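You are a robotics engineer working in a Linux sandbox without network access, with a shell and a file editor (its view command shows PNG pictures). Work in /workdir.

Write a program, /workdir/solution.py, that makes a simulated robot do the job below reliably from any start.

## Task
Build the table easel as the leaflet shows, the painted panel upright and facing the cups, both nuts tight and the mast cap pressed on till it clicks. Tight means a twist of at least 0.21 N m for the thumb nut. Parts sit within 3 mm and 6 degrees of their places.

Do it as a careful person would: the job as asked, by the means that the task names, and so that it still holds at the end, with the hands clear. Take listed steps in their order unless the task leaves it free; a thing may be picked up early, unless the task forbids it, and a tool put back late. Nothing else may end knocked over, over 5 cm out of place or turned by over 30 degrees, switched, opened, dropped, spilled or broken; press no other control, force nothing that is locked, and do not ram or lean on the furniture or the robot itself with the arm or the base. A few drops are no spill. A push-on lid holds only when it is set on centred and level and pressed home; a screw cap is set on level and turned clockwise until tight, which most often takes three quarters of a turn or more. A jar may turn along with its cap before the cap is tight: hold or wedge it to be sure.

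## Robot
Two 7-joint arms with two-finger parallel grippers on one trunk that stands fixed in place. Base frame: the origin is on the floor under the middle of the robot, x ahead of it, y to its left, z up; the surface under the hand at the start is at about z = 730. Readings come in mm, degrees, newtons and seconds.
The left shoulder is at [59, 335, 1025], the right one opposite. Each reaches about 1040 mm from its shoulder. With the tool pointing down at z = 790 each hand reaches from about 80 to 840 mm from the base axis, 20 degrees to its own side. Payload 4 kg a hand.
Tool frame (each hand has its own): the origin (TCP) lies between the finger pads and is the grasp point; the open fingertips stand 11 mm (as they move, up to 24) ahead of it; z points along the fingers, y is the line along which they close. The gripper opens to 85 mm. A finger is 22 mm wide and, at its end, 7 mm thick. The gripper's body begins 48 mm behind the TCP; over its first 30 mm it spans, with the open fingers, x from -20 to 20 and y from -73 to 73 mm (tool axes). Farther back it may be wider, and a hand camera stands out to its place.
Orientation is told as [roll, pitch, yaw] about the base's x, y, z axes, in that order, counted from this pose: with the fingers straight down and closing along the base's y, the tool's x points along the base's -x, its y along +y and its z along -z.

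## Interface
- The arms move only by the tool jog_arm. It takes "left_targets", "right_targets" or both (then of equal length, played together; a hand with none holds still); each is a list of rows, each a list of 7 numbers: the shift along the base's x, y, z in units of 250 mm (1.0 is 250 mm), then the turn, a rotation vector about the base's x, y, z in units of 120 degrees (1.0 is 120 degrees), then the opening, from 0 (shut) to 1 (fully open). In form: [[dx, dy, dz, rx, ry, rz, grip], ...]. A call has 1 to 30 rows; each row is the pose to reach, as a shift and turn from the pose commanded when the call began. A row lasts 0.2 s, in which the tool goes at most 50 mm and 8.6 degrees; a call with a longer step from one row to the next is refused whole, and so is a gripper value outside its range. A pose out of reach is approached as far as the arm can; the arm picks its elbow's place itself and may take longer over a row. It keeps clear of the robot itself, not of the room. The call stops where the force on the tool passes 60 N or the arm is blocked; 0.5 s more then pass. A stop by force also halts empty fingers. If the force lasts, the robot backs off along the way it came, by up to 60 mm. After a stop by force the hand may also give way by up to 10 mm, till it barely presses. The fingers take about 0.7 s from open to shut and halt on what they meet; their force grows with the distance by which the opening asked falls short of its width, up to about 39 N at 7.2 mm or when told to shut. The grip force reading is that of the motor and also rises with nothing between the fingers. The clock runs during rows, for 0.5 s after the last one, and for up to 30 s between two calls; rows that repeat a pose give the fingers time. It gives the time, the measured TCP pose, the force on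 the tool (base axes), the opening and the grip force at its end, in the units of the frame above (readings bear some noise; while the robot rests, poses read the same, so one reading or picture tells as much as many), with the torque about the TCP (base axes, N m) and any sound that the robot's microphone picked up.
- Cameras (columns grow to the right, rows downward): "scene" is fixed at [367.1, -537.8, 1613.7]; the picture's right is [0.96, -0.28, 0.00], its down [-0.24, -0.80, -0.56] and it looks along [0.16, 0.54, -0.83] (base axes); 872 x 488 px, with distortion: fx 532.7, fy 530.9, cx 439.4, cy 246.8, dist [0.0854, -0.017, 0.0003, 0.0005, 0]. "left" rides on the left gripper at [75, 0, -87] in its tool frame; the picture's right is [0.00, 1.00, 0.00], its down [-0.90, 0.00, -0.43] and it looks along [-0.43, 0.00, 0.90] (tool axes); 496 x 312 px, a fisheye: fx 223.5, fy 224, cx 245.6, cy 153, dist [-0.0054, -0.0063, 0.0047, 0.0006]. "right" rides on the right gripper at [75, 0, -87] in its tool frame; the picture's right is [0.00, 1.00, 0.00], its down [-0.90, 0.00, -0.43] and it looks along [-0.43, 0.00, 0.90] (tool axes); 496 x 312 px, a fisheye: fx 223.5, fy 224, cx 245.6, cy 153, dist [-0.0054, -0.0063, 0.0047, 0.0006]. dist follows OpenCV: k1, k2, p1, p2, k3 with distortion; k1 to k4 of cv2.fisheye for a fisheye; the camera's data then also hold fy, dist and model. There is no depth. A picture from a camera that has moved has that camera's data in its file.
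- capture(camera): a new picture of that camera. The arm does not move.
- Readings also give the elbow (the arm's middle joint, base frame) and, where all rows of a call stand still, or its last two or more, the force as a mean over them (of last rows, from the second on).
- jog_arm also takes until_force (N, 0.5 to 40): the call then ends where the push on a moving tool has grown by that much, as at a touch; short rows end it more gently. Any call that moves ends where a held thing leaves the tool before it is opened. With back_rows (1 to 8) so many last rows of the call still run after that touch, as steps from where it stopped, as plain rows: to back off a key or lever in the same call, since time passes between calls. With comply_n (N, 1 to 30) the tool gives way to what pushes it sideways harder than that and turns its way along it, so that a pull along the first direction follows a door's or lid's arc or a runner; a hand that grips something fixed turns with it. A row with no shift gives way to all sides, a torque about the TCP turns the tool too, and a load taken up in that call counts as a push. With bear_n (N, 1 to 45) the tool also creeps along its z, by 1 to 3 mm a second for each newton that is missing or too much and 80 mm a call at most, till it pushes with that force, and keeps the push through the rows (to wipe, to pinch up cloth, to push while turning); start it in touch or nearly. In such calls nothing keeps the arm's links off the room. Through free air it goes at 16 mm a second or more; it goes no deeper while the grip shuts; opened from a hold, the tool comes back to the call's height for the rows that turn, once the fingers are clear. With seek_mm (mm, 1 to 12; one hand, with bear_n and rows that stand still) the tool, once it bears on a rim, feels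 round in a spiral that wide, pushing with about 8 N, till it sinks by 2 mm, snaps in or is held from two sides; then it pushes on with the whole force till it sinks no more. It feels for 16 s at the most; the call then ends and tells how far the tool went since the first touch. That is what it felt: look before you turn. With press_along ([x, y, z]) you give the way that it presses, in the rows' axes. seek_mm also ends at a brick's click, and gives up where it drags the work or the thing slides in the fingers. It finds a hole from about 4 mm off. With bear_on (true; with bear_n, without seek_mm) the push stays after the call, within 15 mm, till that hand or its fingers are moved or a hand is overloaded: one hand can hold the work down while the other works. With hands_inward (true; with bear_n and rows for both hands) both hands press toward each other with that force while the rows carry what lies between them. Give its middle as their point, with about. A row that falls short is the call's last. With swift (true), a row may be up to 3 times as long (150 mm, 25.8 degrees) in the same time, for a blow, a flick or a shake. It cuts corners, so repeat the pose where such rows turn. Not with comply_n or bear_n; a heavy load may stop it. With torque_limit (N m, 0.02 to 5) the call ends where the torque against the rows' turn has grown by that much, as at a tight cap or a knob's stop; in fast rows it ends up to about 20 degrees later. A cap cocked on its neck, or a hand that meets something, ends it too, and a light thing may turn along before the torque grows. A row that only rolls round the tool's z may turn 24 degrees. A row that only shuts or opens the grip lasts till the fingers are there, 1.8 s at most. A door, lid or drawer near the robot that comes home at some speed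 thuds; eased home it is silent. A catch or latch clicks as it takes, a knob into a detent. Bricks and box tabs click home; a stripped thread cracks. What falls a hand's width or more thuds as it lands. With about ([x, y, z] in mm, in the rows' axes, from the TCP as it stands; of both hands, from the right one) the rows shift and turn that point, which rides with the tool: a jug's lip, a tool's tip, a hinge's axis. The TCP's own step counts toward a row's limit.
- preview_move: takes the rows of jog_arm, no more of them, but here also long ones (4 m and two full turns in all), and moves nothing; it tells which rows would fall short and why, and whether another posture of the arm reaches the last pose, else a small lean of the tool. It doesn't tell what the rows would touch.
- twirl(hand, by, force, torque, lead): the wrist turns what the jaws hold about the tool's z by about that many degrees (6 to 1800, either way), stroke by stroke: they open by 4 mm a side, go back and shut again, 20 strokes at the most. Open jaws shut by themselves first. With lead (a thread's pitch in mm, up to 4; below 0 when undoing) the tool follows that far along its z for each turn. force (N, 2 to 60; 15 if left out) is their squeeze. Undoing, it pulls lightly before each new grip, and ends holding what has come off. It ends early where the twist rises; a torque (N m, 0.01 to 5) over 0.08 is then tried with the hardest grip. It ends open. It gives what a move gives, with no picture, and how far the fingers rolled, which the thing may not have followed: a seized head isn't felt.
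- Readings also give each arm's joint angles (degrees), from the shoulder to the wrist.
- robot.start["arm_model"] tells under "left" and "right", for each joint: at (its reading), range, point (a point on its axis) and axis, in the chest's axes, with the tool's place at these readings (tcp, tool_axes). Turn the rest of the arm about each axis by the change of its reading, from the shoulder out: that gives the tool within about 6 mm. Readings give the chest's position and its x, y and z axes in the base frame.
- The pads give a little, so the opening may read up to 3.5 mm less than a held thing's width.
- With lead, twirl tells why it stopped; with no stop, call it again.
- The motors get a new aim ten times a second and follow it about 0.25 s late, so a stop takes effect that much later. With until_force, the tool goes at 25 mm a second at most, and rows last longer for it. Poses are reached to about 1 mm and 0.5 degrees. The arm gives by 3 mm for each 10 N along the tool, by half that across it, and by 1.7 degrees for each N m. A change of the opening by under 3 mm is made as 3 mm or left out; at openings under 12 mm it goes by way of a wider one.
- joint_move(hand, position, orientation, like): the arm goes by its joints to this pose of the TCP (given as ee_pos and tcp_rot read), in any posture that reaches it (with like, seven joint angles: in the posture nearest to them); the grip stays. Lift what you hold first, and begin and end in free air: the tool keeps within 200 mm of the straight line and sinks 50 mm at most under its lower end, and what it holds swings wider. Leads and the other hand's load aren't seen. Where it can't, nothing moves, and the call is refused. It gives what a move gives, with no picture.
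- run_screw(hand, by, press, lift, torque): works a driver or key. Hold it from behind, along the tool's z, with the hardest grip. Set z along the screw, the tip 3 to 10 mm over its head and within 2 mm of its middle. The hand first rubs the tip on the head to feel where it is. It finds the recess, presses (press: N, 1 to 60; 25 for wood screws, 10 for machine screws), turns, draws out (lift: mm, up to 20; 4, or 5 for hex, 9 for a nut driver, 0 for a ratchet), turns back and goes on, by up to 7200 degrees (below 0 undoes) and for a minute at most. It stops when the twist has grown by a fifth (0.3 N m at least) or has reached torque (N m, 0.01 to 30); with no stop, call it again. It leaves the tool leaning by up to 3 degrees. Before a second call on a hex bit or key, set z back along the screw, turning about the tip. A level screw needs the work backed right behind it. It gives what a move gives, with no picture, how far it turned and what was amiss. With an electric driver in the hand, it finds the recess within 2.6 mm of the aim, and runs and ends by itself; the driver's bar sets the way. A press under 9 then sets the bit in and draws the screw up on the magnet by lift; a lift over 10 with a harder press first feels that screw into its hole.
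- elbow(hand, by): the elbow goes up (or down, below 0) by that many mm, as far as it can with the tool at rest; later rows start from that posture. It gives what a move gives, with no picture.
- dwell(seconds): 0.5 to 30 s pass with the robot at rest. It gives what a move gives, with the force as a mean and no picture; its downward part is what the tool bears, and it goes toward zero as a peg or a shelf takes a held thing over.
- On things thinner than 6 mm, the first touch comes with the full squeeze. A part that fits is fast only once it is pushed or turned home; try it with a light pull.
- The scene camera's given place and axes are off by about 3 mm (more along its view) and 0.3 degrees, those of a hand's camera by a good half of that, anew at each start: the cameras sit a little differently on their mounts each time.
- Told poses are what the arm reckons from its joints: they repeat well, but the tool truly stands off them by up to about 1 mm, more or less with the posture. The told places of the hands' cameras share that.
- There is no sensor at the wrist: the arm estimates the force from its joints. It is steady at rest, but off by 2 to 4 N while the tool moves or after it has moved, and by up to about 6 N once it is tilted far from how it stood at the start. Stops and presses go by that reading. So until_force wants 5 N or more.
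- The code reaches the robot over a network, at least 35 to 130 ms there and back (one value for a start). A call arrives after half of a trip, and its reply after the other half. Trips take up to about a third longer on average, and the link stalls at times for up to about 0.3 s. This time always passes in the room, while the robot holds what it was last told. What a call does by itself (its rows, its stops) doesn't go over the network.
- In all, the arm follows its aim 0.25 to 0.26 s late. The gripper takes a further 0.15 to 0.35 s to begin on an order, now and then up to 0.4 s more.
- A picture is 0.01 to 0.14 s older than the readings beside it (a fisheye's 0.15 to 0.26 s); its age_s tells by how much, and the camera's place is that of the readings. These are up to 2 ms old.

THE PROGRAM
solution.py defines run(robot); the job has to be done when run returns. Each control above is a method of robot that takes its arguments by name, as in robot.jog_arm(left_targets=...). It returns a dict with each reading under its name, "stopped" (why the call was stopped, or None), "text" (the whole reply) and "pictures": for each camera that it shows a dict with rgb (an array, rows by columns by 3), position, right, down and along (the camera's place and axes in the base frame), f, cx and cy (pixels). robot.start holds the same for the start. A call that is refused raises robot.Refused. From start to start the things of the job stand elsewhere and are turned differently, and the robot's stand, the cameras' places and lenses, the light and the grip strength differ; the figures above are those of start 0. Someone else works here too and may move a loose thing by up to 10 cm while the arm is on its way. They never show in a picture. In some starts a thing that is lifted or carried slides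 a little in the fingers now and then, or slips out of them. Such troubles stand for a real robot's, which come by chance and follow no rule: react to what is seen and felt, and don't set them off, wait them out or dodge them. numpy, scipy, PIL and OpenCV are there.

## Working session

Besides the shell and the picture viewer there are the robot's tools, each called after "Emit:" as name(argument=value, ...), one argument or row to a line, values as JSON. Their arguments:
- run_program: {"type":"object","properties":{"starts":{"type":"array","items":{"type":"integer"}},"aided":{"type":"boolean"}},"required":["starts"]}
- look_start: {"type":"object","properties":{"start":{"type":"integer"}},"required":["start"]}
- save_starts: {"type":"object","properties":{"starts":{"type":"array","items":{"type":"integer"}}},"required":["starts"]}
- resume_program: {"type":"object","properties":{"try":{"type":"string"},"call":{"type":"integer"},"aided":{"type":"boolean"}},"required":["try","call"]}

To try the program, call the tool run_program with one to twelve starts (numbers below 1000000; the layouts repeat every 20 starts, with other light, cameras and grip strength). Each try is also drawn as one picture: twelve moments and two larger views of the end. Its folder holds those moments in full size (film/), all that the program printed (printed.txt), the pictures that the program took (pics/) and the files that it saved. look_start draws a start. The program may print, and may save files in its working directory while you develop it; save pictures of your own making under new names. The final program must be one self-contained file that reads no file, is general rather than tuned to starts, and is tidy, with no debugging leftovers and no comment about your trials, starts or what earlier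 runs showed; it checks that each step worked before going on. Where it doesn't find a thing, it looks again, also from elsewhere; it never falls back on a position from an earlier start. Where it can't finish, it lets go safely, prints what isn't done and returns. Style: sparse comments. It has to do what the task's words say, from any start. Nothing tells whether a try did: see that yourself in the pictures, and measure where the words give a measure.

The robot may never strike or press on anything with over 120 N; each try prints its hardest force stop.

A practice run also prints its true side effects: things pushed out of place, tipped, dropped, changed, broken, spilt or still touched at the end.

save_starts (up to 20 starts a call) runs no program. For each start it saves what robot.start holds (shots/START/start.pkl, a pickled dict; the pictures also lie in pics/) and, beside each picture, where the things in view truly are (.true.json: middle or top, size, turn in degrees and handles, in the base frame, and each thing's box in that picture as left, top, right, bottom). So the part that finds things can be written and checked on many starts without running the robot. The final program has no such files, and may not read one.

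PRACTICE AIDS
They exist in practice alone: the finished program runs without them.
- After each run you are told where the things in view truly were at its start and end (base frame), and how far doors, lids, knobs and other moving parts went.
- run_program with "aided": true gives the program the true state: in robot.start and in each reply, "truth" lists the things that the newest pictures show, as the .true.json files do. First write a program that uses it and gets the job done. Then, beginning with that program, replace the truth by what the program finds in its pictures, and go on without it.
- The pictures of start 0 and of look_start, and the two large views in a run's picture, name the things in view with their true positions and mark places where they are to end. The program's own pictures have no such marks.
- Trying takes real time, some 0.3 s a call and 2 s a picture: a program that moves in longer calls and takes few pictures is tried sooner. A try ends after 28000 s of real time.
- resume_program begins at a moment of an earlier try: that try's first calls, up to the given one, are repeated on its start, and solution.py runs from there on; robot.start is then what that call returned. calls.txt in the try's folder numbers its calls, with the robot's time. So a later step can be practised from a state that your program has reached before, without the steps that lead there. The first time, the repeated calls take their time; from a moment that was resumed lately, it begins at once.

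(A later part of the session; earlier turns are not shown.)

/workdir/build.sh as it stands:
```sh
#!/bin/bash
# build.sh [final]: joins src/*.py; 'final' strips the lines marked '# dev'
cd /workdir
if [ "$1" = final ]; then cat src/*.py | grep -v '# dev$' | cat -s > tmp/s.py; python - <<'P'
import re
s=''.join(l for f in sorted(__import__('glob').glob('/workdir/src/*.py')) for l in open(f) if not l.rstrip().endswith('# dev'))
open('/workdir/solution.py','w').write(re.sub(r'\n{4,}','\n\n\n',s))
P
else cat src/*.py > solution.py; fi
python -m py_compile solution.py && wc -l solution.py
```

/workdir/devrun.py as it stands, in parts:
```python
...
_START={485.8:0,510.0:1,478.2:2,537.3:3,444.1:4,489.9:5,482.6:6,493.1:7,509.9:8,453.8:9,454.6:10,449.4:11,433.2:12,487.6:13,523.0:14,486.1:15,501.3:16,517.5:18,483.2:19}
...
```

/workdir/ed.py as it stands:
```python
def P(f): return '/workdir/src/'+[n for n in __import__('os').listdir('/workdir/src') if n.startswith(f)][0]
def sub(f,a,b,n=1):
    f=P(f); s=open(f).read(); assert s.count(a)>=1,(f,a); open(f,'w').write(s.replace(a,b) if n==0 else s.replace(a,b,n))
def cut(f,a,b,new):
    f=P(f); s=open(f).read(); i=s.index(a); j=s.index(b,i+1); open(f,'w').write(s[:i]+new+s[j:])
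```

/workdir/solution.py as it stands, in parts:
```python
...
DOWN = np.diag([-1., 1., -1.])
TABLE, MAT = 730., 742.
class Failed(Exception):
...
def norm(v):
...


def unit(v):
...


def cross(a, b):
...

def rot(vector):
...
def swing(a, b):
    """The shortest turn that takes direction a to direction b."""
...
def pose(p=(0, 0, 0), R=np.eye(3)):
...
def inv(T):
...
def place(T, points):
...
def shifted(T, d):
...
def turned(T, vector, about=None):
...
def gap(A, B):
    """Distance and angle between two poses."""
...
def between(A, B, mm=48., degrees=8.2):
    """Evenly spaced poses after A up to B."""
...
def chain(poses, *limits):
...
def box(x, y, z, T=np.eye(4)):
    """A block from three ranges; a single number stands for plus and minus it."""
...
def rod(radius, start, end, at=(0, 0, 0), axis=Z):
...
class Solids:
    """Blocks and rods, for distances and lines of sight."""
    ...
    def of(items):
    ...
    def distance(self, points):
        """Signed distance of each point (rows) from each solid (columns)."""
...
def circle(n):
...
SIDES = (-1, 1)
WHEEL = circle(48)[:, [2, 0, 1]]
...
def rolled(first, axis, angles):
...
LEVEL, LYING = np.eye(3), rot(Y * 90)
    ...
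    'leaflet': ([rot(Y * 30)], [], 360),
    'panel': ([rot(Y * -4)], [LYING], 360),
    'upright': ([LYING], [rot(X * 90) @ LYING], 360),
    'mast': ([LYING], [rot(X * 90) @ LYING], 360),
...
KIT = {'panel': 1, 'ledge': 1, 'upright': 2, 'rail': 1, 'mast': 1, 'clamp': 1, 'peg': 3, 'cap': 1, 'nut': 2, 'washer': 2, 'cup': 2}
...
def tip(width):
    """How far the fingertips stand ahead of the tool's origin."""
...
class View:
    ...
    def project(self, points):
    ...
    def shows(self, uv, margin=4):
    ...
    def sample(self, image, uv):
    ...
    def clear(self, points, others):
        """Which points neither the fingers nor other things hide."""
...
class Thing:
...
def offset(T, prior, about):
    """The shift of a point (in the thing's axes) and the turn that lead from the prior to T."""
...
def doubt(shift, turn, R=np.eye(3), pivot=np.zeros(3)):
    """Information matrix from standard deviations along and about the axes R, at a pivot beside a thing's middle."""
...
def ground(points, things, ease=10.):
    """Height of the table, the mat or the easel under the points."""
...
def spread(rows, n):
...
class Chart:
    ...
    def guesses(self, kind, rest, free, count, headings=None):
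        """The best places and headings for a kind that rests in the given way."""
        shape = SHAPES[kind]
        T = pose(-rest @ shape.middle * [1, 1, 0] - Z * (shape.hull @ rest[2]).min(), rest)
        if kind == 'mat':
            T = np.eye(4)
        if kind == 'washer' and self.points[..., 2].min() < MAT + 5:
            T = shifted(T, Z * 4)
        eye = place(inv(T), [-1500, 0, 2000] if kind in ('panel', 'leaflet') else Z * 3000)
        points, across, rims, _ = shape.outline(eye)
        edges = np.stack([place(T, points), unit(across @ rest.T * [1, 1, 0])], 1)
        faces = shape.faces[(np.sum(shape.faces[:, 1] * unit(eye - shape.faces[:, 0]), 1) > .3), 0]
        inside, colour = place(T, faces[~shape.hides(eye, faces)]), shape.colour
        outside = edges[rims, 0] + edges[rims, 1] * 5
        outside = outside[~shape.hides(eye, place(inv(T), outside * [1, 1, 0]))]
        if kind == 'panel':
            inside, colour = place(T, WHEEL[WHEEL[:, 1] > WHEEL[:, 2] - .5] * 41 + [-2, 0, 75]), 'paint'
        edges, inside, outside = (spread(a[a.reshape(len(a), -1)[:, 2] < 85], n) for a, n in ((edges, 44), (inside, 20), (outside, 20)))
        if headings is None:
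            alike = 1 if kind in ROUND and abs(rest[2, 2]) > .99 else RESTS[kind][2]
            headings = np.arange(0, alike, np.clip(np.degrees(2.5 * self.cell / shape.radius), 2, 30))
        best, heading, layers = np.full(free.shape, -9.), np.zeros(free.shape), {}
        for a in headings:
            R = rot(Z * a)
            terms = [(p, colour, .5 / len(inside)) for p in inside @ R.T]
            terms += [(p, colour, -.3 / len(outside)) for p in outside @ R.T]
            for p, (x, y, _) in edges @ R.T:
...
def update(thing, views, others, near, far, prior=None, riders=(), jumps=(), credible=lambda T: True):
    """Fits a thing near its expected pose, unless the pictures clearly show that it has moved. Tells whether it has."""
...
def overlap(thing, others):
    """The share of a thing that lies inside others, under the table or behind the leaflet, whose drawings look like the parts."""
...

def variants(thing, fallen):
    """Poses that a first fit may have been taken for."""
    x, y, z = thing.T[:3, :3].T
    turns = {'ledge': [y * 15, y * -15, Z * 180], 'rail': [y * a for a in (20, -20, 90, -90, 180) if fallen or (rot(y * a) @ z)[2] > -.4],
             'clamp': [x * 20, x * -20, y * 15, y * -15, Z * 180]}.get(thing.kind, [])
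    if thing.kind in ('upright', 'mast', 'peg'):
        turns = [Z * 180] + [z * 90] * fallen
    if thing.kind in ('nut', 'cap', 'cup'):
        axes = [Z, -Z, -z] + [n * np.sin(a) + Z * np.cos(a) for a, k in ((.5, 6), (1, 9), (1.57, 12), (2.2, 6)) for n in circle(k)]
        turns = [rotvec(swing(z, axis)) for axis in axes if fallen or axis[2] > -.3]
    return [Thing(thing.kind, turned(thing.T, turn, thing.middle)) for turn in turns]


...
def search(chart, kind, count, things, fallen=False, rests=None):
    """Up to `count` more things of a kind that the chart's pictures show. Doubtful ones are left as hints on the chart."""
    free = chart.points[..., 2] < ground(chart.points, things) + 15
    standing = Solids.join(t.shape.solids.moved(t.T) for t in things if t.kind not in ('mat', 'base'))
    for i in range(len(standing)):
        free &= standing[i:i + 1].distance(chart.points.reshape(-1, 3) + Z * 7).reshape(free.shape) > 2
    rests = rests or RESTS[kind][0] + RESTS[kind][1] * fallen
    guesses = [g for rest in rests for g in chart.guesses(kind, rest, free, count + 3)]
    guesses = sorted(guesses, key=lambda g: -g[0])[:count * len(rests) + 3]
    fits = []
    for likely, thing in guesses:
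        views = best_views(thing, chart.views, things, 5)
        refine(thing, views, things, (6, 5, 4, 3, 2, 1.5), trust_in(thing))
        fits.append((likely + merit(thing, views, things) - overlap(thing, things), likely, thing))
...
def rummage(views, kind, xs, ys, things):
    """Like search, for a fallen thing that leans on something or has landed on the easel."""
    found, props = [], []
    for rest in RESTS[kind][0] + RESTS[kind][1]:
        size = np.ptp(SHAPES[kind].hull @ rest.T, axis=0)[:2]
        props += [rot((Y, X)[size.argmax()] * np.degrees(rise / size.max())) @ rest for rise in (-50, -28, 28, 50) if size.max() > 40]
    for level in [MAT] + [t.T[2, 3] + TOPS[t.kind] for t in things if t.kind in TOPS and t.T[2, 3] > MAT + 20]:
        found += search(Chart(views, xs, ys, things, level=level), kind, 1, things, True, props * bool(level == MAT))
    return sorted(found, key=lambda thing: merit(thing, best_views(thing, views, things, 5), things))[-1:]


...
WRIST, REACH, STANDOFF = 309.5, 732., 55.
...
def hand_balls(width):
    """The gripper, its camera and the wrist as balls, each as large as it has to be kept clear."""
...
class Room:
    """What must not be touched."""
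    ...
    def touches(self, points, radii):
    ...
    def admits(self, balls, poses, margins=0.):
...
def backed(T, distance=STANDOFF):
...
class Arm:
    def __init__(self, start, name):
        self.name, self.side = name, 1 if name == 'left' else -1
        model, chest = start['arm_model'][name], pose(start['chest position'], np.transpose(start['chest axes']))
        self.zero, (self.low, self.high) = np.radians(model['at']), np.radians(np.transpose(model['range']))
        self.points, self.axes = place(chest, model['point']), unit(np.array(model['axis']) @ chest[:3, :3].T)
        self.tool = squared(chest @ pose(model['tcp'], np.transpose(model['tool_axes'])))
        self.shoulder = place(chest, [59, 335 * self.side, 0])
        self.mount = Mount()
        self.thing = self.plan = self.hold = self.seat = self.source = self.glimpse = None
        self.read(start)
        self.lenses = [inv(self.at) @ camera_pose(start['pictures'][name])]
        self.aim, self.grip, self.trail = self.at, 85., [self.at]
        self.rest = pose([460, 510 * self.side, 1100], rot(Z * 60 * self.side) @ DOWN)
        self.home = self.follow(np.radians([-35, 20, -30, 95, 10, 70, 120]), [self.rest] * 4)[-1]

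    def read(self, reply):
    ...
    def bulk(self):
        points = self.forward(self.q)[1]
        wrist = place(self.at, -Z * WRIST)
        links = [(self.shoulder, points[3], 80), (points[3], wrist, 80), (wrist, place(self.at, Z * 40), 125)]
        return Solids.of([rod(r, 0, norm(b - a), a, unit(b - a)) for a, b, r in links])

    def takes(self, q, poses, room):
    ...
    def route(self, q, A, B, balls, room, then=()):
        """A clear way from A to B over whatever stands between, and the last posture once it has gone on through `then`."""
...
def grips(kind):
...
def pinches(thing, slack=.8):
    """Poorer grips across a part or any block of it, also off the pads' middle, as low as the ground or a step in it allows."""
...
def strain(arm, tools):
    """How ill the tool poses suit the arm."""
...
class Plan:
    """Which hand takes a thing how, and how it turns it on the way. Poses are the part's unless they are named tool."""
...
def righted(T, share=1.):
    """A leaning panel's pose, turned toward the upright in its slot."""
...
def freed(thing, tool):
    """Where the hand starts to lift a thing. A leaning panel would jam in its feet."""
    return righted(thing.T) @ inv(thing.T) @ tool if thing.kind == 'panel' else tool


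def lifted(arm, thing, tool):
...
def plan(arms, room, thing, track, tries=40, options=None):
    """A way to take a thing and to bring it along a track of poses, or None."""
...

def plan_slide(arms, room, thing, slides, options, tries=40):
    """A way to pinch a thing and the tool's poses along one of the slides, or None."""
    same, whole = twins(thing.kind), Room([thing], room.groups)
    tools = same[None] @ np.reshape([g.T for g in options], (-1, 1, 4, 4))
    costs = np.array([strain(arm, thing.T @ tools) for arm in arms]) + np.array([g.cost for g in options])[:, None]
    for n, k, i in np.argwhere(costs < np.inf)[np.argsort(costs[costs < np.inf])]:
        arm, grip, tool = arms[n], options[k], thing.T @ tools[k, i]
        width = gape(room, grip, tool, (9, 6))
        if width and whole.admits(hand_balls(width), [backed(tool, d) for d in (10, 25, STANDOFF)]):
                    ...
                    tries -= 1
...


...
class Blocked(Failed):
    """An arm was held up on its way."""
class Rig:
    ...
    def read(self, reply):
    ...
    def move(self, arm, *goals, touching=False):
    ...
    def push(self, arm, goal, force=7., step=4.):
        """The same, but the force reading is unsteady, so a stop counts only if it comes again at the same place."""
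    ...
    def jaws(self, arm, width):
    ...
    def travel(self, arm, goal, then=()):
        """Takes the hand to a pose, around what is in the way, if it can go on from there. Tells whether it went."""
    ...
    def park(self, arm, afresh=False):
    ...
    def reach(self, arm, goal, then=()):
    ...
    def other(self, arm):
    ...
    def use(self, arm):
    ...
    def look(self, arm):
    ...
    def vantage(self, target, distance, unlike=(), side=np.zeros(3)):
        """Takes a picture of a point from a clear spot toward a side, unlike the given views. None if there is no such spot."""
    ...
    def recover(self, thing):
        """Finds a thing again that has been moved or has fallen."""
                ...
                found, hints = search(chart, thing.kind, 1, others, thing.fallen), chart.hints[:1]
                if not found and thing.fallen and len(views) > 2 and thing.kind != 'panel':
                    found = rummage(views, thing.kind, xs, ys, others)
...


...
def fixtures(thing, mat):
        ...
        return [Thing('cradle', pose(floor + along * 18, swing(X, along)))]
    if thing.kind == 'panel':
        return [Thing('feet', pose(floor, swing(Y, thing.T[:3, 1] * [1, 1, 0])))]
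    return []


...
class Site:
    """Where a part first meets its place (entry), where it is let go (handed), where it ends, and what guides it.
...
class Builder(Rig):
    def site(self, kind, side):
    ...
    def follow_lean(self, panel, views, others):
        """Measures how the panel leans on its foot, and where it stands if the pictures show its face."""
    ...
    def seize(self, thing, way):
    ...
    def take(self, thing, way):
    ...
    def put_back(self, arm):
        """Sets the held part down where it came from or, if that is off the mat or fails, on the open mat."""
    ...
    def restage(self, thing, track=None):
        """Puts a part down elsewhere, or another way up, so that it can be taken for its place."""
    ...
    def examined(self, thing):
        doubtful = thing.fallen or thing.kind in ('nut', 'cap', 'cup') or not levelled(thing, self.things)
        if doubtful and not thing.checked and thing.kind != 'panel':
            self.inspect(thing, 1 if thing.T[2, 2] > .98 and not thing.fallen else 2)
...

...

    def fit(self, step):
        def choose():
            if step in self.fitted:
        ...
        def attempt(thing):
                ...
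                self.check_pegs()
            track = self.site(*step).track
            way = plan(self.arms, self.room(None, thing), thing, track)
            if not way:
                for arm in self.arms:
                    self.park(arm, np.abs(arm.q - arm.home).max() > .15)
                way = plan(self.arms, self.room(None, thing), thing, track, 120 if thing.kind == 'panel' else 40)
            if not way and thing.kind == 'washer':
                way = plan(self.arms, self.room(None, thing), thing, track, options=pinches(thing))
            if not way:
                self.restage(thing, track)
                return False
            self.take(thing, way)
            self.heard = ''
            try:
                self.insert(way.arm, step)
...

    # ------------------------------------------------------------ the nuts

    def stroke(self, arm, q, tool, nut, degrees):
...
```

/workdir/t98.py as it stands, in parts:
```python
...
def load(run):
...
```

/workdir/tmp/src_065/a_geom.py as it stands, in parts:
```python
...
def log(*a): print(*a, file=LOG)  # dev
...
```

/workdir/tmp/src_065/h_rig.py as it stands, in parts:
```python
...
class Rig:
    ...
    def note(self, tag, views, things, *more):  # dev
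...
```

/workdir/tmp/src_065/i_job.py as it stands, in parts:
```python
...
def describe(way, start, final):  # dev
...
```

```bash
cd /workdir && cat > e105.py <<'EOF'
from ed import sub
sub('c', "    'panel': ([rot(Y * -4)], [LYING], 360),\n",
 """    'panel': ([rot(Y * -4)], [R for s in SIDES for R in rolled(LEVEL, Y * s, (12, 30, 55, 72, 82, 90))
                              + rolled(rot(Y * 90 * s), X, (10, 22, 40, 65))], 360),
""")
sub('e', """        eye = place(inv(T), [-1500, 0, 2000] if kind in ('panel', 'leaflet') else Z * 3000)
""", """        eye = place(inv(T), [-1500, 0, 2000] if kind == 'leaflet' or kind == 'panel' and rest[2, 2] > .99 else Z * 3000)
""")
sub('e', """        if kind == 'panel':
            inside, colour = place(T, WHEEL[WHEEL[:, 1] > WHEEL[:, 2] - .5] * 41 + [-2, 0, 75]), 'paint'
""", """        if kind == 'panel':
            blues = place(T, WHEEL[WHEEL[:, 1] > WHEEL[:, 2] - .5] * 41 + [-2, 0, 75])
            inside, colour = (blues, 'paint') if eye[0] < 0 else (inside, 'wood')
""")
sub('e', """    for i in range(len(standing)):
        free &=""", """    for i in range(0 if fallen and kind == 'panel' else len(standing)):
        free &=""")
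sub('e', "props * bool(level == MAT))", "props * bool(level == MAT and kind != 'panel'))")
sub('e', """def variants(thing, fallen):""", '''def uprightness(panel, view):
    """Above zero if the red of the colour wheel is toward what is believed to be the panel's top."""
    points = place(panel.T, WHEEL * 41 + [-2, 0, 75])
    seen = view.shows(view.project(points)) & view.clear(points, ())
    red, green, _ = np.log(view.sample(view.rgb, view.project(points)).reshape(-1, 3) + 30.).T
    return np.mean((red - green) * WHEEL[:, 2] * seen)


def slotted(thing):
    """Whether a thing is the panel, standing in its holder."""
    return thing.kind == 'panel' and thing.T[2, 2] > .98 and thing.T[2, 3] < MAT + 10


def variants(thing, fallen):''')
sub('f', """        links = [(self.shoulder, points[3], 80), (points[3], wrist, 80), (wrist, place(self.at, Z * 40), 125)]
        return Solids.of([rod(r, 0, norm(b - a), a, unit(b - a)) for a, b, r in links])
""", """        links = [(self.shoulder, points[3], 80), (points[3], wrist, 80)]
        links.append((wrist, place(self.at, -Z * 85), 70) if self.offering else (wrist, place(self.at, Z * 40), 125))
        hand = [box(*size, self.at) for size in ((16, 28, (-20, 30)), (30, 80, (-100, -10)), ((-68, 112), 58, (-188, -72))) if self.offering]
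        return Solids.of([rod(r, 0, norm(b - a), a, unit(b - a)) for a, b, r in links] + hand)
""")
sub('f', "        self.aim, self.grip, self.trail = self.at, 85., [self.at]", "        self.aim, self.grip, self.trail, self.offering = self.at, 85., [self.at], False")
sub('g', "@ tool if thing.kind == 'panel' else tool", "@ tool if slotted(thing) else tool")
sub('g', """def plan_slide(""", '''class Scoop:
    """A pinch on a raised edge of the lying panel. The tool dips toward it, so the panel swings into line as it is lifted."""

    def __init__(self, panel, inward, aside, dip, depth, skew, flip):
        up = X * np.sign(panel.T[2, 0])
        along, (length, half) = cross(up, inward), (75, 60) if inward[1] else (60, 75)
        corner, R = panel.shape.middle - inward * half + along * aside * (length - 14) - up * 2, np.column_stack([along, up, inward]) @ rot(X * dip)
        sin, cos = np.sin(np.radians(dip)), np.cos(np.radians(dip))
        play, bite = max(0, 4.5 - depth * sin), depth - 10.5 * abs(np.sin(np.radians(skew)))
        self.width = round((depth * sin + 4) / cos + play + 7)
        axes = R @ rot(Y * skew) @ rot(Z * flip)
        self.taken = pose(corner + R @ [0, self.width / 2 - play, bite] - axes[:, 2] * tip(self.width), axes)
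        self.ready = shifted(self.taken, -inward * (depth / cos + 7))
        self.given = turned(self.taken, -along * dip, corner)
        self.given[0, 3] = 0
        self.lift = 2 * half * sin + 45
        self.cost = dip / 6 + 60 / bite + abs(aside) if bite > 5 else np.inf


def plan_scoop(arms, room, panel, tries=25):
    """The arm and the way to pick up the lying panel, or None."""
    options = [Scoop(panel, *choice) for choice in itertools.product(
        (Y, -Y, Z, -Z), np.linspace(-1, 1, 5), (0, 12, 22, 31, 40), (20, 13, 8), (0, -20, 20, -42, 42), (0, 180))]
    tools, whole = panel.T @ [way.taken for way in options], Room([panel], room.groups)
    costs = np.array([strain(arm, tools) for arm in arms]) + [way.cost for way in options]
    failed = []
    for n, k in np.argwhere(costs < np.inf)[np.argsort(costs[costs < np.inf])]:
        arm, way, tool = arms[n], options[k], tools[k]
        balls, ready = hand_balls(way.width), panel.T @ way.ready
        if any(other is arm and gap(T, tool)[1] < 15 for other, T in failed) or not room.admits(balls, [tool, ready], .3):
            continue
        if whole.admits(balls, [backed(ready, d) for d in (0, 10, 25, STANDOFF)]) and room.admits(balls, between(tool, shifted(tool, Z * way.lift), 15)):
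            if arm.route(arm.q, arm.aim, backed(ready), balls, whole, [ready, tool, shifted(tool, Z * way.lift)])[0]:
                return arm, way
            failed.append((arm, tool))
            if len(failed) == tries:
                break


def plan_slide(''')
sub('h', " and len(views) > 2 and thing.kind != 'panel':", " and len(views) > 2:")
sub('i', """        if thing.kind == 'panel':
            self.follow_lean(seen, [view], others)""", """        if slotted(thing):
            self.follow_lean(seen, [view], others)""")
sub('i', """        if thing.kind == 'panel':
            thing.T = righted(thing.T, .2)""", """        if slotted(thing):
            thing.T = righted(thing.T, .2)""")
sub('i', "if doubtful and not thing.checked and thing.kind != 'panel':", "if doubtful and not thing.checked and not slotted(thing):")
sub('i', """            track = self.site(*step).track
            way = plan(self.arms, self.room(None, thing), thing, track)
            if not way:
                for arm in self.arms:
                    self.park(arm, np.abs(arm.q - arm.home).max() > .15)
                way = plan(self.arms, self.room(None, thing), thing, track, 120 if thing.kind == 'panel' else 40)
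            if not way and thing.kind == 'washer':
                way = plan(self.arms, self.room(None, thing), thing, track, options=pinches(thing))
            if not way:
                self.restage(thing, track)
                return False
            log('plan', step, describe(way, thing.T, track[-1]))  # dev
            self.take(thing, way)
""", """            fetch = self.salvage if thing.kind == 'panel' and not slotted(thing) else self.fetch
            way = fetch(thing, self.site(*step).track)
            if not way:
                return False
""")
sub('i', """    def fit(self, step):
""", '''    def fetch(self, thing, track):
        """Takes a part so that it can be brought along a track, and tells how. If there is no way, the part is put to rights instead."""
        way = plan(self.arms, self.room(None, thing), thing, track)
        if not way:
            for arm in self.arms:
                self.park(arm, np.abs(arm.q - arm.home).max() > .15)
            way = plan(self.arms, self.room(None, thing), thing, track, 120 if thing.kind == 'panel' else 40)
        if not way and thing.kind == 'washer':
            way = plan(self.arms, self.room(None, thing), thing, track, options=pinches(thing))
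        if way:
            log('plan', thing.kind, describe(way, thing.T, track[-1]))  # dev
            self.take(thing, way)
        else:
            self.restage(thing, track)
        return way

    def fit(self, step):
''')
sub('i', """    # ------------------------------------------------------------ the nuts
""", '''    # ------------------------------------------------------------ a fallen panel

    def salvage(self, panel, track):
        """Like fetch, for a panel that has fallen: one hand picks it up by any edge and passes it to the other."""
        found = plan_scoop(self.arms, self.room(None, panel), panel)
        if not found:
            self.shunt(panel)
            raise Astray
        first, second = found[0], self.other(found[0])
        self.scoop(panel, *found)
        self.size_up(first)
        for yaw, lean in itertools.product((0, 180, 90), (35, 55, 75, 15)):
            if self.offer(first, yaw, lean):
                with contextlib.suppress(Blocked):
                    way = self.take_over(second, panel, track)
                    if way:
                        return way
        raise Blocked('the panel could not be passed on')

    def shunt(self, panel):
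        """Pushes the panel along by its edge till a finger will go under it, as it does over the edge of the mat."""
        room, own, balls = self.room(None, panel), Room([panel]), hand_balls(55)
        rim = place(panel.T, spread(panel.shape.faces[:, 0], 300))
        ahead = Room([t for t in self.things if t is not panel and t.shape.solids.distance(place(inv(t.T), rim)).min() > 2.5])
        others, moves = [t for t in self.things if t is not panel], []
        for way in (self.mat.T[:3, :3] @ rot(Z * a) @ X for a in range(0, 360, 30)):
            trailing = rim[np.argmin((rim - panel.middle) @ way + 4 * np.maximum(np.abs((rim - panel.middle) @ cross(Z, way)) - 31, 0))]
            start = panel.middle + way * (way @ (trailing - panel.middle) - 20)
            start[2] = max(trailing[2] - 9, ground(start + circle(8) * 30, others, .1).max() + .8)
            for arm, lean, flip in itertools.product(self.arms, (0,), (0, 180)):
                tool = pose(start + Z * tip(55), swing(X, way) @ rot(Z * flip) @ DOWN)
                if strain(arm, tool) < np.inf and own.admits(balls, [tool]):
                    def free(d):
                        before, after = (np.min([165, 430] - np.abs(place(inv(self.mat.T), panel.middle + way * e)[:2])) for e in (d - 5, d))
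                        return (after > min(22, before + 1) and room.admits(balls, [shifted(tool, way * (d + 9))])
                                and not ahead.touches(rim + way * d + Z * 2.5, np.zeros(len(rim))))
                    far = max(itertools.takewhile(free, range(0, 260, 5)), default=0)
                    moves += [(strain(arm, tool) + far / 30 + 3 * way[0], arm, tool, way, far)] * (far > 15)
        moves.sort(key=lambda move: move[0])

        @functools.lru_cache(None)
        def helps(*shift):
            return bool(plan_scoop(self.arms, room, Thing('panel', shifted(panel.T, shift)), 6))

        for _, arm, tool, way, far in itertools.chain((move for move in moves if helps(*move[3] * move[4])), moves):
            self.use(arm)
            arm.grip = 55
            if self.travel(arm, backed(tool), [tool, shifted(tool, way * (far + 9))]):
                self.move(arm, backed(tool, 15))
                self.push(arm, shifted(tool, -Z * 4), 6, 2)
                tool = shifted(tool, Z * (arm.at[2, 3] + 2 - tool[2, 3]))
                self.move(arm, tool, touching=True)
                self.push(arm, shifted(tool, way * (far + 9)), 9, 5)
                log('   shunted', arm.name, way.round(2), far, bool(self.reply['stopped']), gap(arm.at, tool), 'tip %.1f' % (tool[2, 3] - tip(55)), helps(*way * far))  # dev
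                panel.T, panel.fallen = shifted(panel.T, way * (gap(arm.at, tool)[0] - 9)), True
                self.move(arm, shifted(arm.aim, Z * 2 - way * 5), backed(shifted(arm.aim, -way * 8)))
                return
        raise Failed('there is no way to take the fallen panel')

    def scoop(self, panel, arm, way):
        self.use(arm)
        arm.grip = way.width
        ready, tool = panel.T @ way.ready, panel.T @ way.taken
        log('scoop', arm.name, 'z', tool[:3, 2].round(2), 'x', tool[:3, 0].round(2), 'at', place(way.taken, Z * 22).round(), 'w', way.width, 'dip %.0f' % gap(way.taken, way.given)[1], 'c%.1f' % way.cost)  # dev
        self.reach(arm, backed(ready), [ready, tool, shifted(tool, Z * way.lift)])
        self.move(arm, backed(ready, 20))
        self.push(arm, ready, 6, 3)
        self.note('ready', [self.look(arm)], [panel], bool(self.reply['stopped']), gap(arm.at, ready))  # dev
        self.push(arm, shifted(arm.aim, (tool[:3, 3] - ready[:3, 3]) * 1.1), 7, 2)
        self.note('under', [self.look(arm)], [panel], bool(self.reply['stopped']), gap(arm.at, tool), arm.force)  # dev
        self.jaws(arm, 0)
        log('   pinched', arm.opening, arm.force)  # dev
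        self.push(arm, shifted(arm.aim, Z * way.lift), 20, 5)
        log('   raised', arm.opening, arm.force, bool(self.reply['stopped']))  # dev
        panel.fallen = True
        if not 1.5 < arm.opening < 7:
            self.jaws(arm, way.width)
            raise Astray
        arm.thing, arm.hold, arm.plan = panel, inv(way.given), Plan(arm, grips('panel')[0], way.given, way.given, (18, 18))
        arm.seat, arm.source, arm.glimpse = arm.hold, shifted(arm.at @ arm.hold, -Z * 35), (self.look(arm), arm.hold)

    def offer(self, arm, yaw, lean):
        """Holds the panel up before the easel, its face turned so far toward the other hand. Tells whether it could."""
        R = rot(Z * yaw * arm.side) @ rot(X * -lean * arm.side) @ rot(Z * -90 * np.sign(arm.hold[1, 0])) @ DOWN
        middle = np.array([self.base.T[0, 3] - 125, 0, 990])
        self.use(arm)
        return self.travel(arm, pose(middle - R @ place(arm.hold, arm.thing.shape.middle), R))

    def size_up(self, arm):
        """Lets the other hand see how the panel hangs in the fingers, and which way up."""
        panel = arm.thing
        for yaw, lean in itertools.product((60, 100, 20), (25, 0, 50)):
            view = self.offer(arm, yaw, lean) and self.vantage(panel.middle, 260, side=-panel.T[:3, 0])
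            if view and unit(panel.middle - view.T[:3, 3]) @ panel.T[:3, 0] > .35:
                break
        else:
            raise Blocked('the panel could not be looked at')
        R, pinch = arm.at[:3, :3], place(arm.at, Z * 18)
        near, far = (doubt((d, 1.5, d), (.7, turn, .7), R, pinch - panel.middle) for d, turn in ((2., 2.), (7., 10.)))
        was = panel.T  # dev
        for _ in range(2):
            jumps = [shifted(turned(panel.T, R[:, 1] * a, pinch), R[:, 2] * d) for a in range(-24, 25, 6) for d in (-7, 0, 7)]
            update(panel, [view], self.things, near, far, jumps=jumps)
        self.note('sized', [view], [panel], offset(inv(arm.at) @ panel.T, inv(arm.at) @ was, place(inv(was), pinch)).round(1), 'up %.2f' % uprightness(panel, view))  # dev
        if uprightness(panel, view) < 0:
            panel.T = turned(panel.T, panel.T[:3, 0] * 180, panel.middle)
            arm.source = arm.source @ pose(Z * 150, rot(X * 180))
        arm.hold = arm.seat = inv(arm.at) @ panel.T

    def take_over(self, arm, panel, track):
        """Takes the panel out of the other hand, so that it can be brought along the track, and tells how."""
        giver = self.other(arm)
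        giver.thing, giver.offering = Thing('panel', panel.T), True
        try:
            room = self.room(arm, panel)
            options = [grip for grip in grips('panel') if room.admits(hand_balls(18), [backed(panel.T @ grip.T, d) for d in (0, 25, STANDOFF)], 12)]
            way = options and plan([arm], self.room(None, panel), panel, track, options=options)
            log('   offered', giver.name, giver.at[:3, 2].round(2), len(options), way and describe(way, panel.T, track[-1]))  # dev
            if not way:
                return None
            self.seize(panel, way)
            giver.thing, arm.source = None, next((t.T for t in self.things if t.kind == 'feet'), giver.source)
            self.jaws(giver, 18)
            log('   passed', arm.opening, arm.force, giver.force)  # dev
            arm.offering = True
            self.move(giver, backed(giver.aim, 70))
            self.park(giver)
            return way
        except Astray:
            if arm.thing:
                raise
            self.park(arm)
        finally:
            giver.thing, giver.offering, arm.offering = giver.thing and panel, False, False

    # ------------------------------------------------------------ the nuts
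''')
EOF
python e105.py && cp trial.py tmp/trial_plain.py && cat > trial.py <<'EOF'
G=globals(); G['G']=G; exec(open('/workdir/devrun.py').read(), G)
n=_START.get(round(robot.start['left_ee_pos'][0],1))
log('start',n)
G['SEED']=int(abs(robot.start['pictures']['scene']['position'][0])*10)
exec(open('/workdir/trial_drop.py').read(), G)
EOF
cat > trial_drop.py <<'EOF'
# practice only: lets the panel fall on its way, to exercise the recovery
_rng=np.random.default_rng(SEED); _count=[0]
SKIP=tuple(k for k in KIT if k!='panel')
Builder.prepare=lambda s: None
_site0=Builder.site
def _site(s,kind,side):
    if kind=='panel' and ('ledge',0) not in s.fitted:
        final=s.base.T@pose((-21.5,0,45.5)); return Site('panel',final@pose(Z*10),final,[],lead=10)
    return _site0(s,kind,side)
Builder.site=_site
def _insert(s,arm,step):
    panel=arm.thing; _count[0]+=1
    if _count[0]>1: log('RECOVERED',_count[0]-1,'t=%.0f'%s.reply['t'])
    if _count[0]>2:
        s.put_back(arm); s.recover(panel); log('BACK slotted',slotted(panel)); raise Failed('enough')
    feet=next(t for t in s.things if t.kind=='feet'); A,B=shifted(feet.T,Z*45),s.site(*step).track[0]
    f=_rng.uniform(.12,1); T=shifted(A,(B[:3,3]-A[:3,3])*f)
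    s.reach(arm,T@inv(arm.hold)); s.jaws(arm,18); s.robot.dwell(seconds=1)
    log('DROP %.2f'%f,panel.middle.round()); raise Astray
Builder.insert=_insert
def _persist(s,action,choose,_p=Builder.persist):
    try: return _p(s,action,choose)
    except Failed as e:
        if 'could not be put' not in str(e): raise
        return _p(s,action,choose)
Builder.persist=_persist
EOF
./build.sh && cat > t105.py <<'EOF'
import numpy as np,pickle,time,solution as s
from solution import *
s.log=print
start=pickle.load(open('shots/0/start.pkl','rb'))
class R: pass
R.start=start
b=Builder(R)
with open('runs/060_start177/states.pkl','rb') as f:
    while True:
        k,st=pickle.load(f)
        if k==('panel',0): break
b.things=[Thing(k,T) for k,T,_,_ in st['things']]; b.fitted={k:b.things[i] for k,i in st['fitted'].items()}; b.mat,b.base=b.things[:2]
for a in b.arms: a.aim=a.at=a.rest; a.q=a.home
p=next(t for t in b.things if t.kind=='panel'); print(b.mat.middle,b.base.T[:3,3],p.middle)
def lay(mid,R):
    p.T=pose(np.array(mid)-R@p.shape.middle,R)
mx,my=b.mat.middle[:2]; bx,by=b.base.T[:2,3]
for name,mid,R in [('front overhang',(mx-165+25,my-100,744),LYING.T),('rear overhang',(mx+165-25,my-230,744),LYING),('on base',(bx-110-45,by,759),rot(Y*-102.2)),('flat',(mx-60,my+200,744),rot(Z*20)@LYING)]:
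    lay(mid,R); t=time.process_time(); f=plan_scoop(b.arms,b.room(None,p),p); print(name,'overlap',overlap(p,b.things),'%.1fs'%(time.process_time()-t))
    if f:
        arm,way=f; tool=p.T@way.taken; print('  ',arm.name,tool[:3,2].round(2),tool[:3,0].round(2),place(way.taken,Z*22).round(),way.width,gap(way.taken,way.given),way.cost)
        hold=inv(way.given); print('  hold',hold.round(2)[:3].tolist())
        for yaw,lean in ((60,25),(0,35),(0,55),(0,75)):
            R=rot(Z*yaw*arm.side)@rot(X*-lean*arm.side)@rot(Z*-90*np.sign(hold[1,0]))@DOWN
            T=pose(np.array([bx-125,0,990])-R@place(hold,p.shape.middle),R); P=T@hold
            path,q=arm.route(arm.home,arm.rest,T,hand_balls(4),b.room(arm,p))
            print('   offer',yaw,lean,'normal',(-P[:3,0]).round(2),'z',R[:,2].round(2),bool(path),end=' ')
            if path and not yaw:
                keep=p.T; p.T=P; arm.q,arm.at,arm.offering=q,T,True; o=b.other(arm); room=b.room(o,p)
                options=[g for g in grips('panel') if room.admits(hand_balls(18),[backed(P@g.T,d) for d in (0,25,55)],12)]
                tr=b.site('panel',0).track; w=options and plan([o],b.room(None,p),p,tr,options=options)
                print(len(options),w and describe(w,P,tr[-1]), w and bool(o.route(o.q,o.aim,backed(P@w.taken),hand_balls(18),b.room(o))[0]),end='')
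                p.T=keep; arm.q,arm.at,arm.offering=arm.home,arm.rest,False
            print()
    else:
        b.use=lambda a:None
        def tr(arm,goal,then): print('  shunt',arm.name,(then[1][:3,3]-then[0][:3,3]).round(),then[0][:3,3].round(),'%.1fs'%(time.process_time()-t)); raise Failed
        b.travel=tr
        try: b.shunt(p)
        except Failed as e: print('  ',e)
EOF
python t105.py
```

```text
3130 solution.py
[589.68 105.19 735.82] [660.14 105.35 767.97] [ 698.57 -194.6   817.38]
front overhang overlap 0.0 0.8s
   left [-0.   -0.77 -0.64] [-1. -0.  0.] [  2.  50. 136.] 19 (18.632535510454776, 40.000000000000014) 15.166666666666668
  hold [[0.0, 0.0, 1.0, -136.0], [-1.0, 0.0, 0.0, -0.0], [0.0, -1.0, 0.0, 76.32]]
   offer 60 25 normal [-0.5  -0.87 -0.  ] z [ 0.37 -0.21 -0.91] True 
   offer 0 35 normal [-1.  0. -0.] z [ 0.   -0.57 -0.82] True 52 right w4 [  0. -46. 138.] c15.4 (z[ 0.   0.9 -0.3] x[-0.  -0.3 -0.9] s484) (z[-0.   0.3 -1. ] x[ 0.  -1.  -0.3] s700) [18 18] True
   offer 0 55 normal [-1.  0. -0.] z [ 0.   -0.82 -0.57] True 60 right w4 [  0. -46. 138.] c15.4 (z[ 0.   0.8 -0.6] x[-0.  -0.6 -0.8] s516) (z[-0.   0.3 -1. ] x[ 0.  -1.  -0.3] s700) [18 18] True
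   offer 0 75 normal [-1.  0. -0.] z [ 0.   -0.97 -0.26] True 76 right w4 [  0. -36. 138.] c14.6 (z[ 0.   0.7 -0.7] x[-0.  -0.7 -0.7] s539) (z[-0.   0.5 -0.9] x[ 0.  -0.9 -0.5] s662) [18 18] True
rear overhang overlap 0.03169014084507042 0.5s
   there is no way to take the fallen panel
on base overlap 0.0 0.5s
   left [-0.21 -0.72 -0.66] [-0.96  0.26  0.02] [ 2. 47. 74.] 23 (18.583134582534555, 39.99999999999999) 13.043683222132003
  hold [[0.0, 0.34, 0.94, -87.78], [-1.0, 0.0, 0.0, -0.0], [0.0, -0.94, 0.34, 46.02]]
   offer 60 25 normal [-0.5  -0.87 -0.  ] z [ 0.37 -0.21 -0.91] True 
   offer 0 35 normal [-1.  0. -0.] z [ 0.   -0.57 -0.82] True 100 right w4 [  0. -46. 138.] c15.4 (z[0. 1. 0.] x[-0.  0. -1.] s484) (z[-0.   0.3 -1. ] x[ 0.  -1.  -0.3] s700) [18 18] True
   offer 0 55 normal [-1.  0. -0.] z [ 0.   -0.82 -0.57] True 120 right w4 [  0. -46. 138.] c15.4 (z[ 0.   0.9 -0.3] x[-0.  -0.3 -0.9] s484) (z[-0.   0.3 -1. ] x[ 0.  -1.  -0.3] s700) [18 18] True
   offer 0 75 normal [-1.  0. -0.] z [ 0.   -0.97 -0.26] True 128 right w4 [  0. -46. 138.] c15.4 (z[ 0.   0.8 -0.6] x[-0.  -0.6 -0.8] s516) (z[-0.   0.3 -1. ] x[ 0.  -1.  -0.3] s700) [18 18] True
flat overlap 0.0 0.6s
  shunt left [-90. -52.   0.] [617. 356. 762.] 1.8s
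   
```

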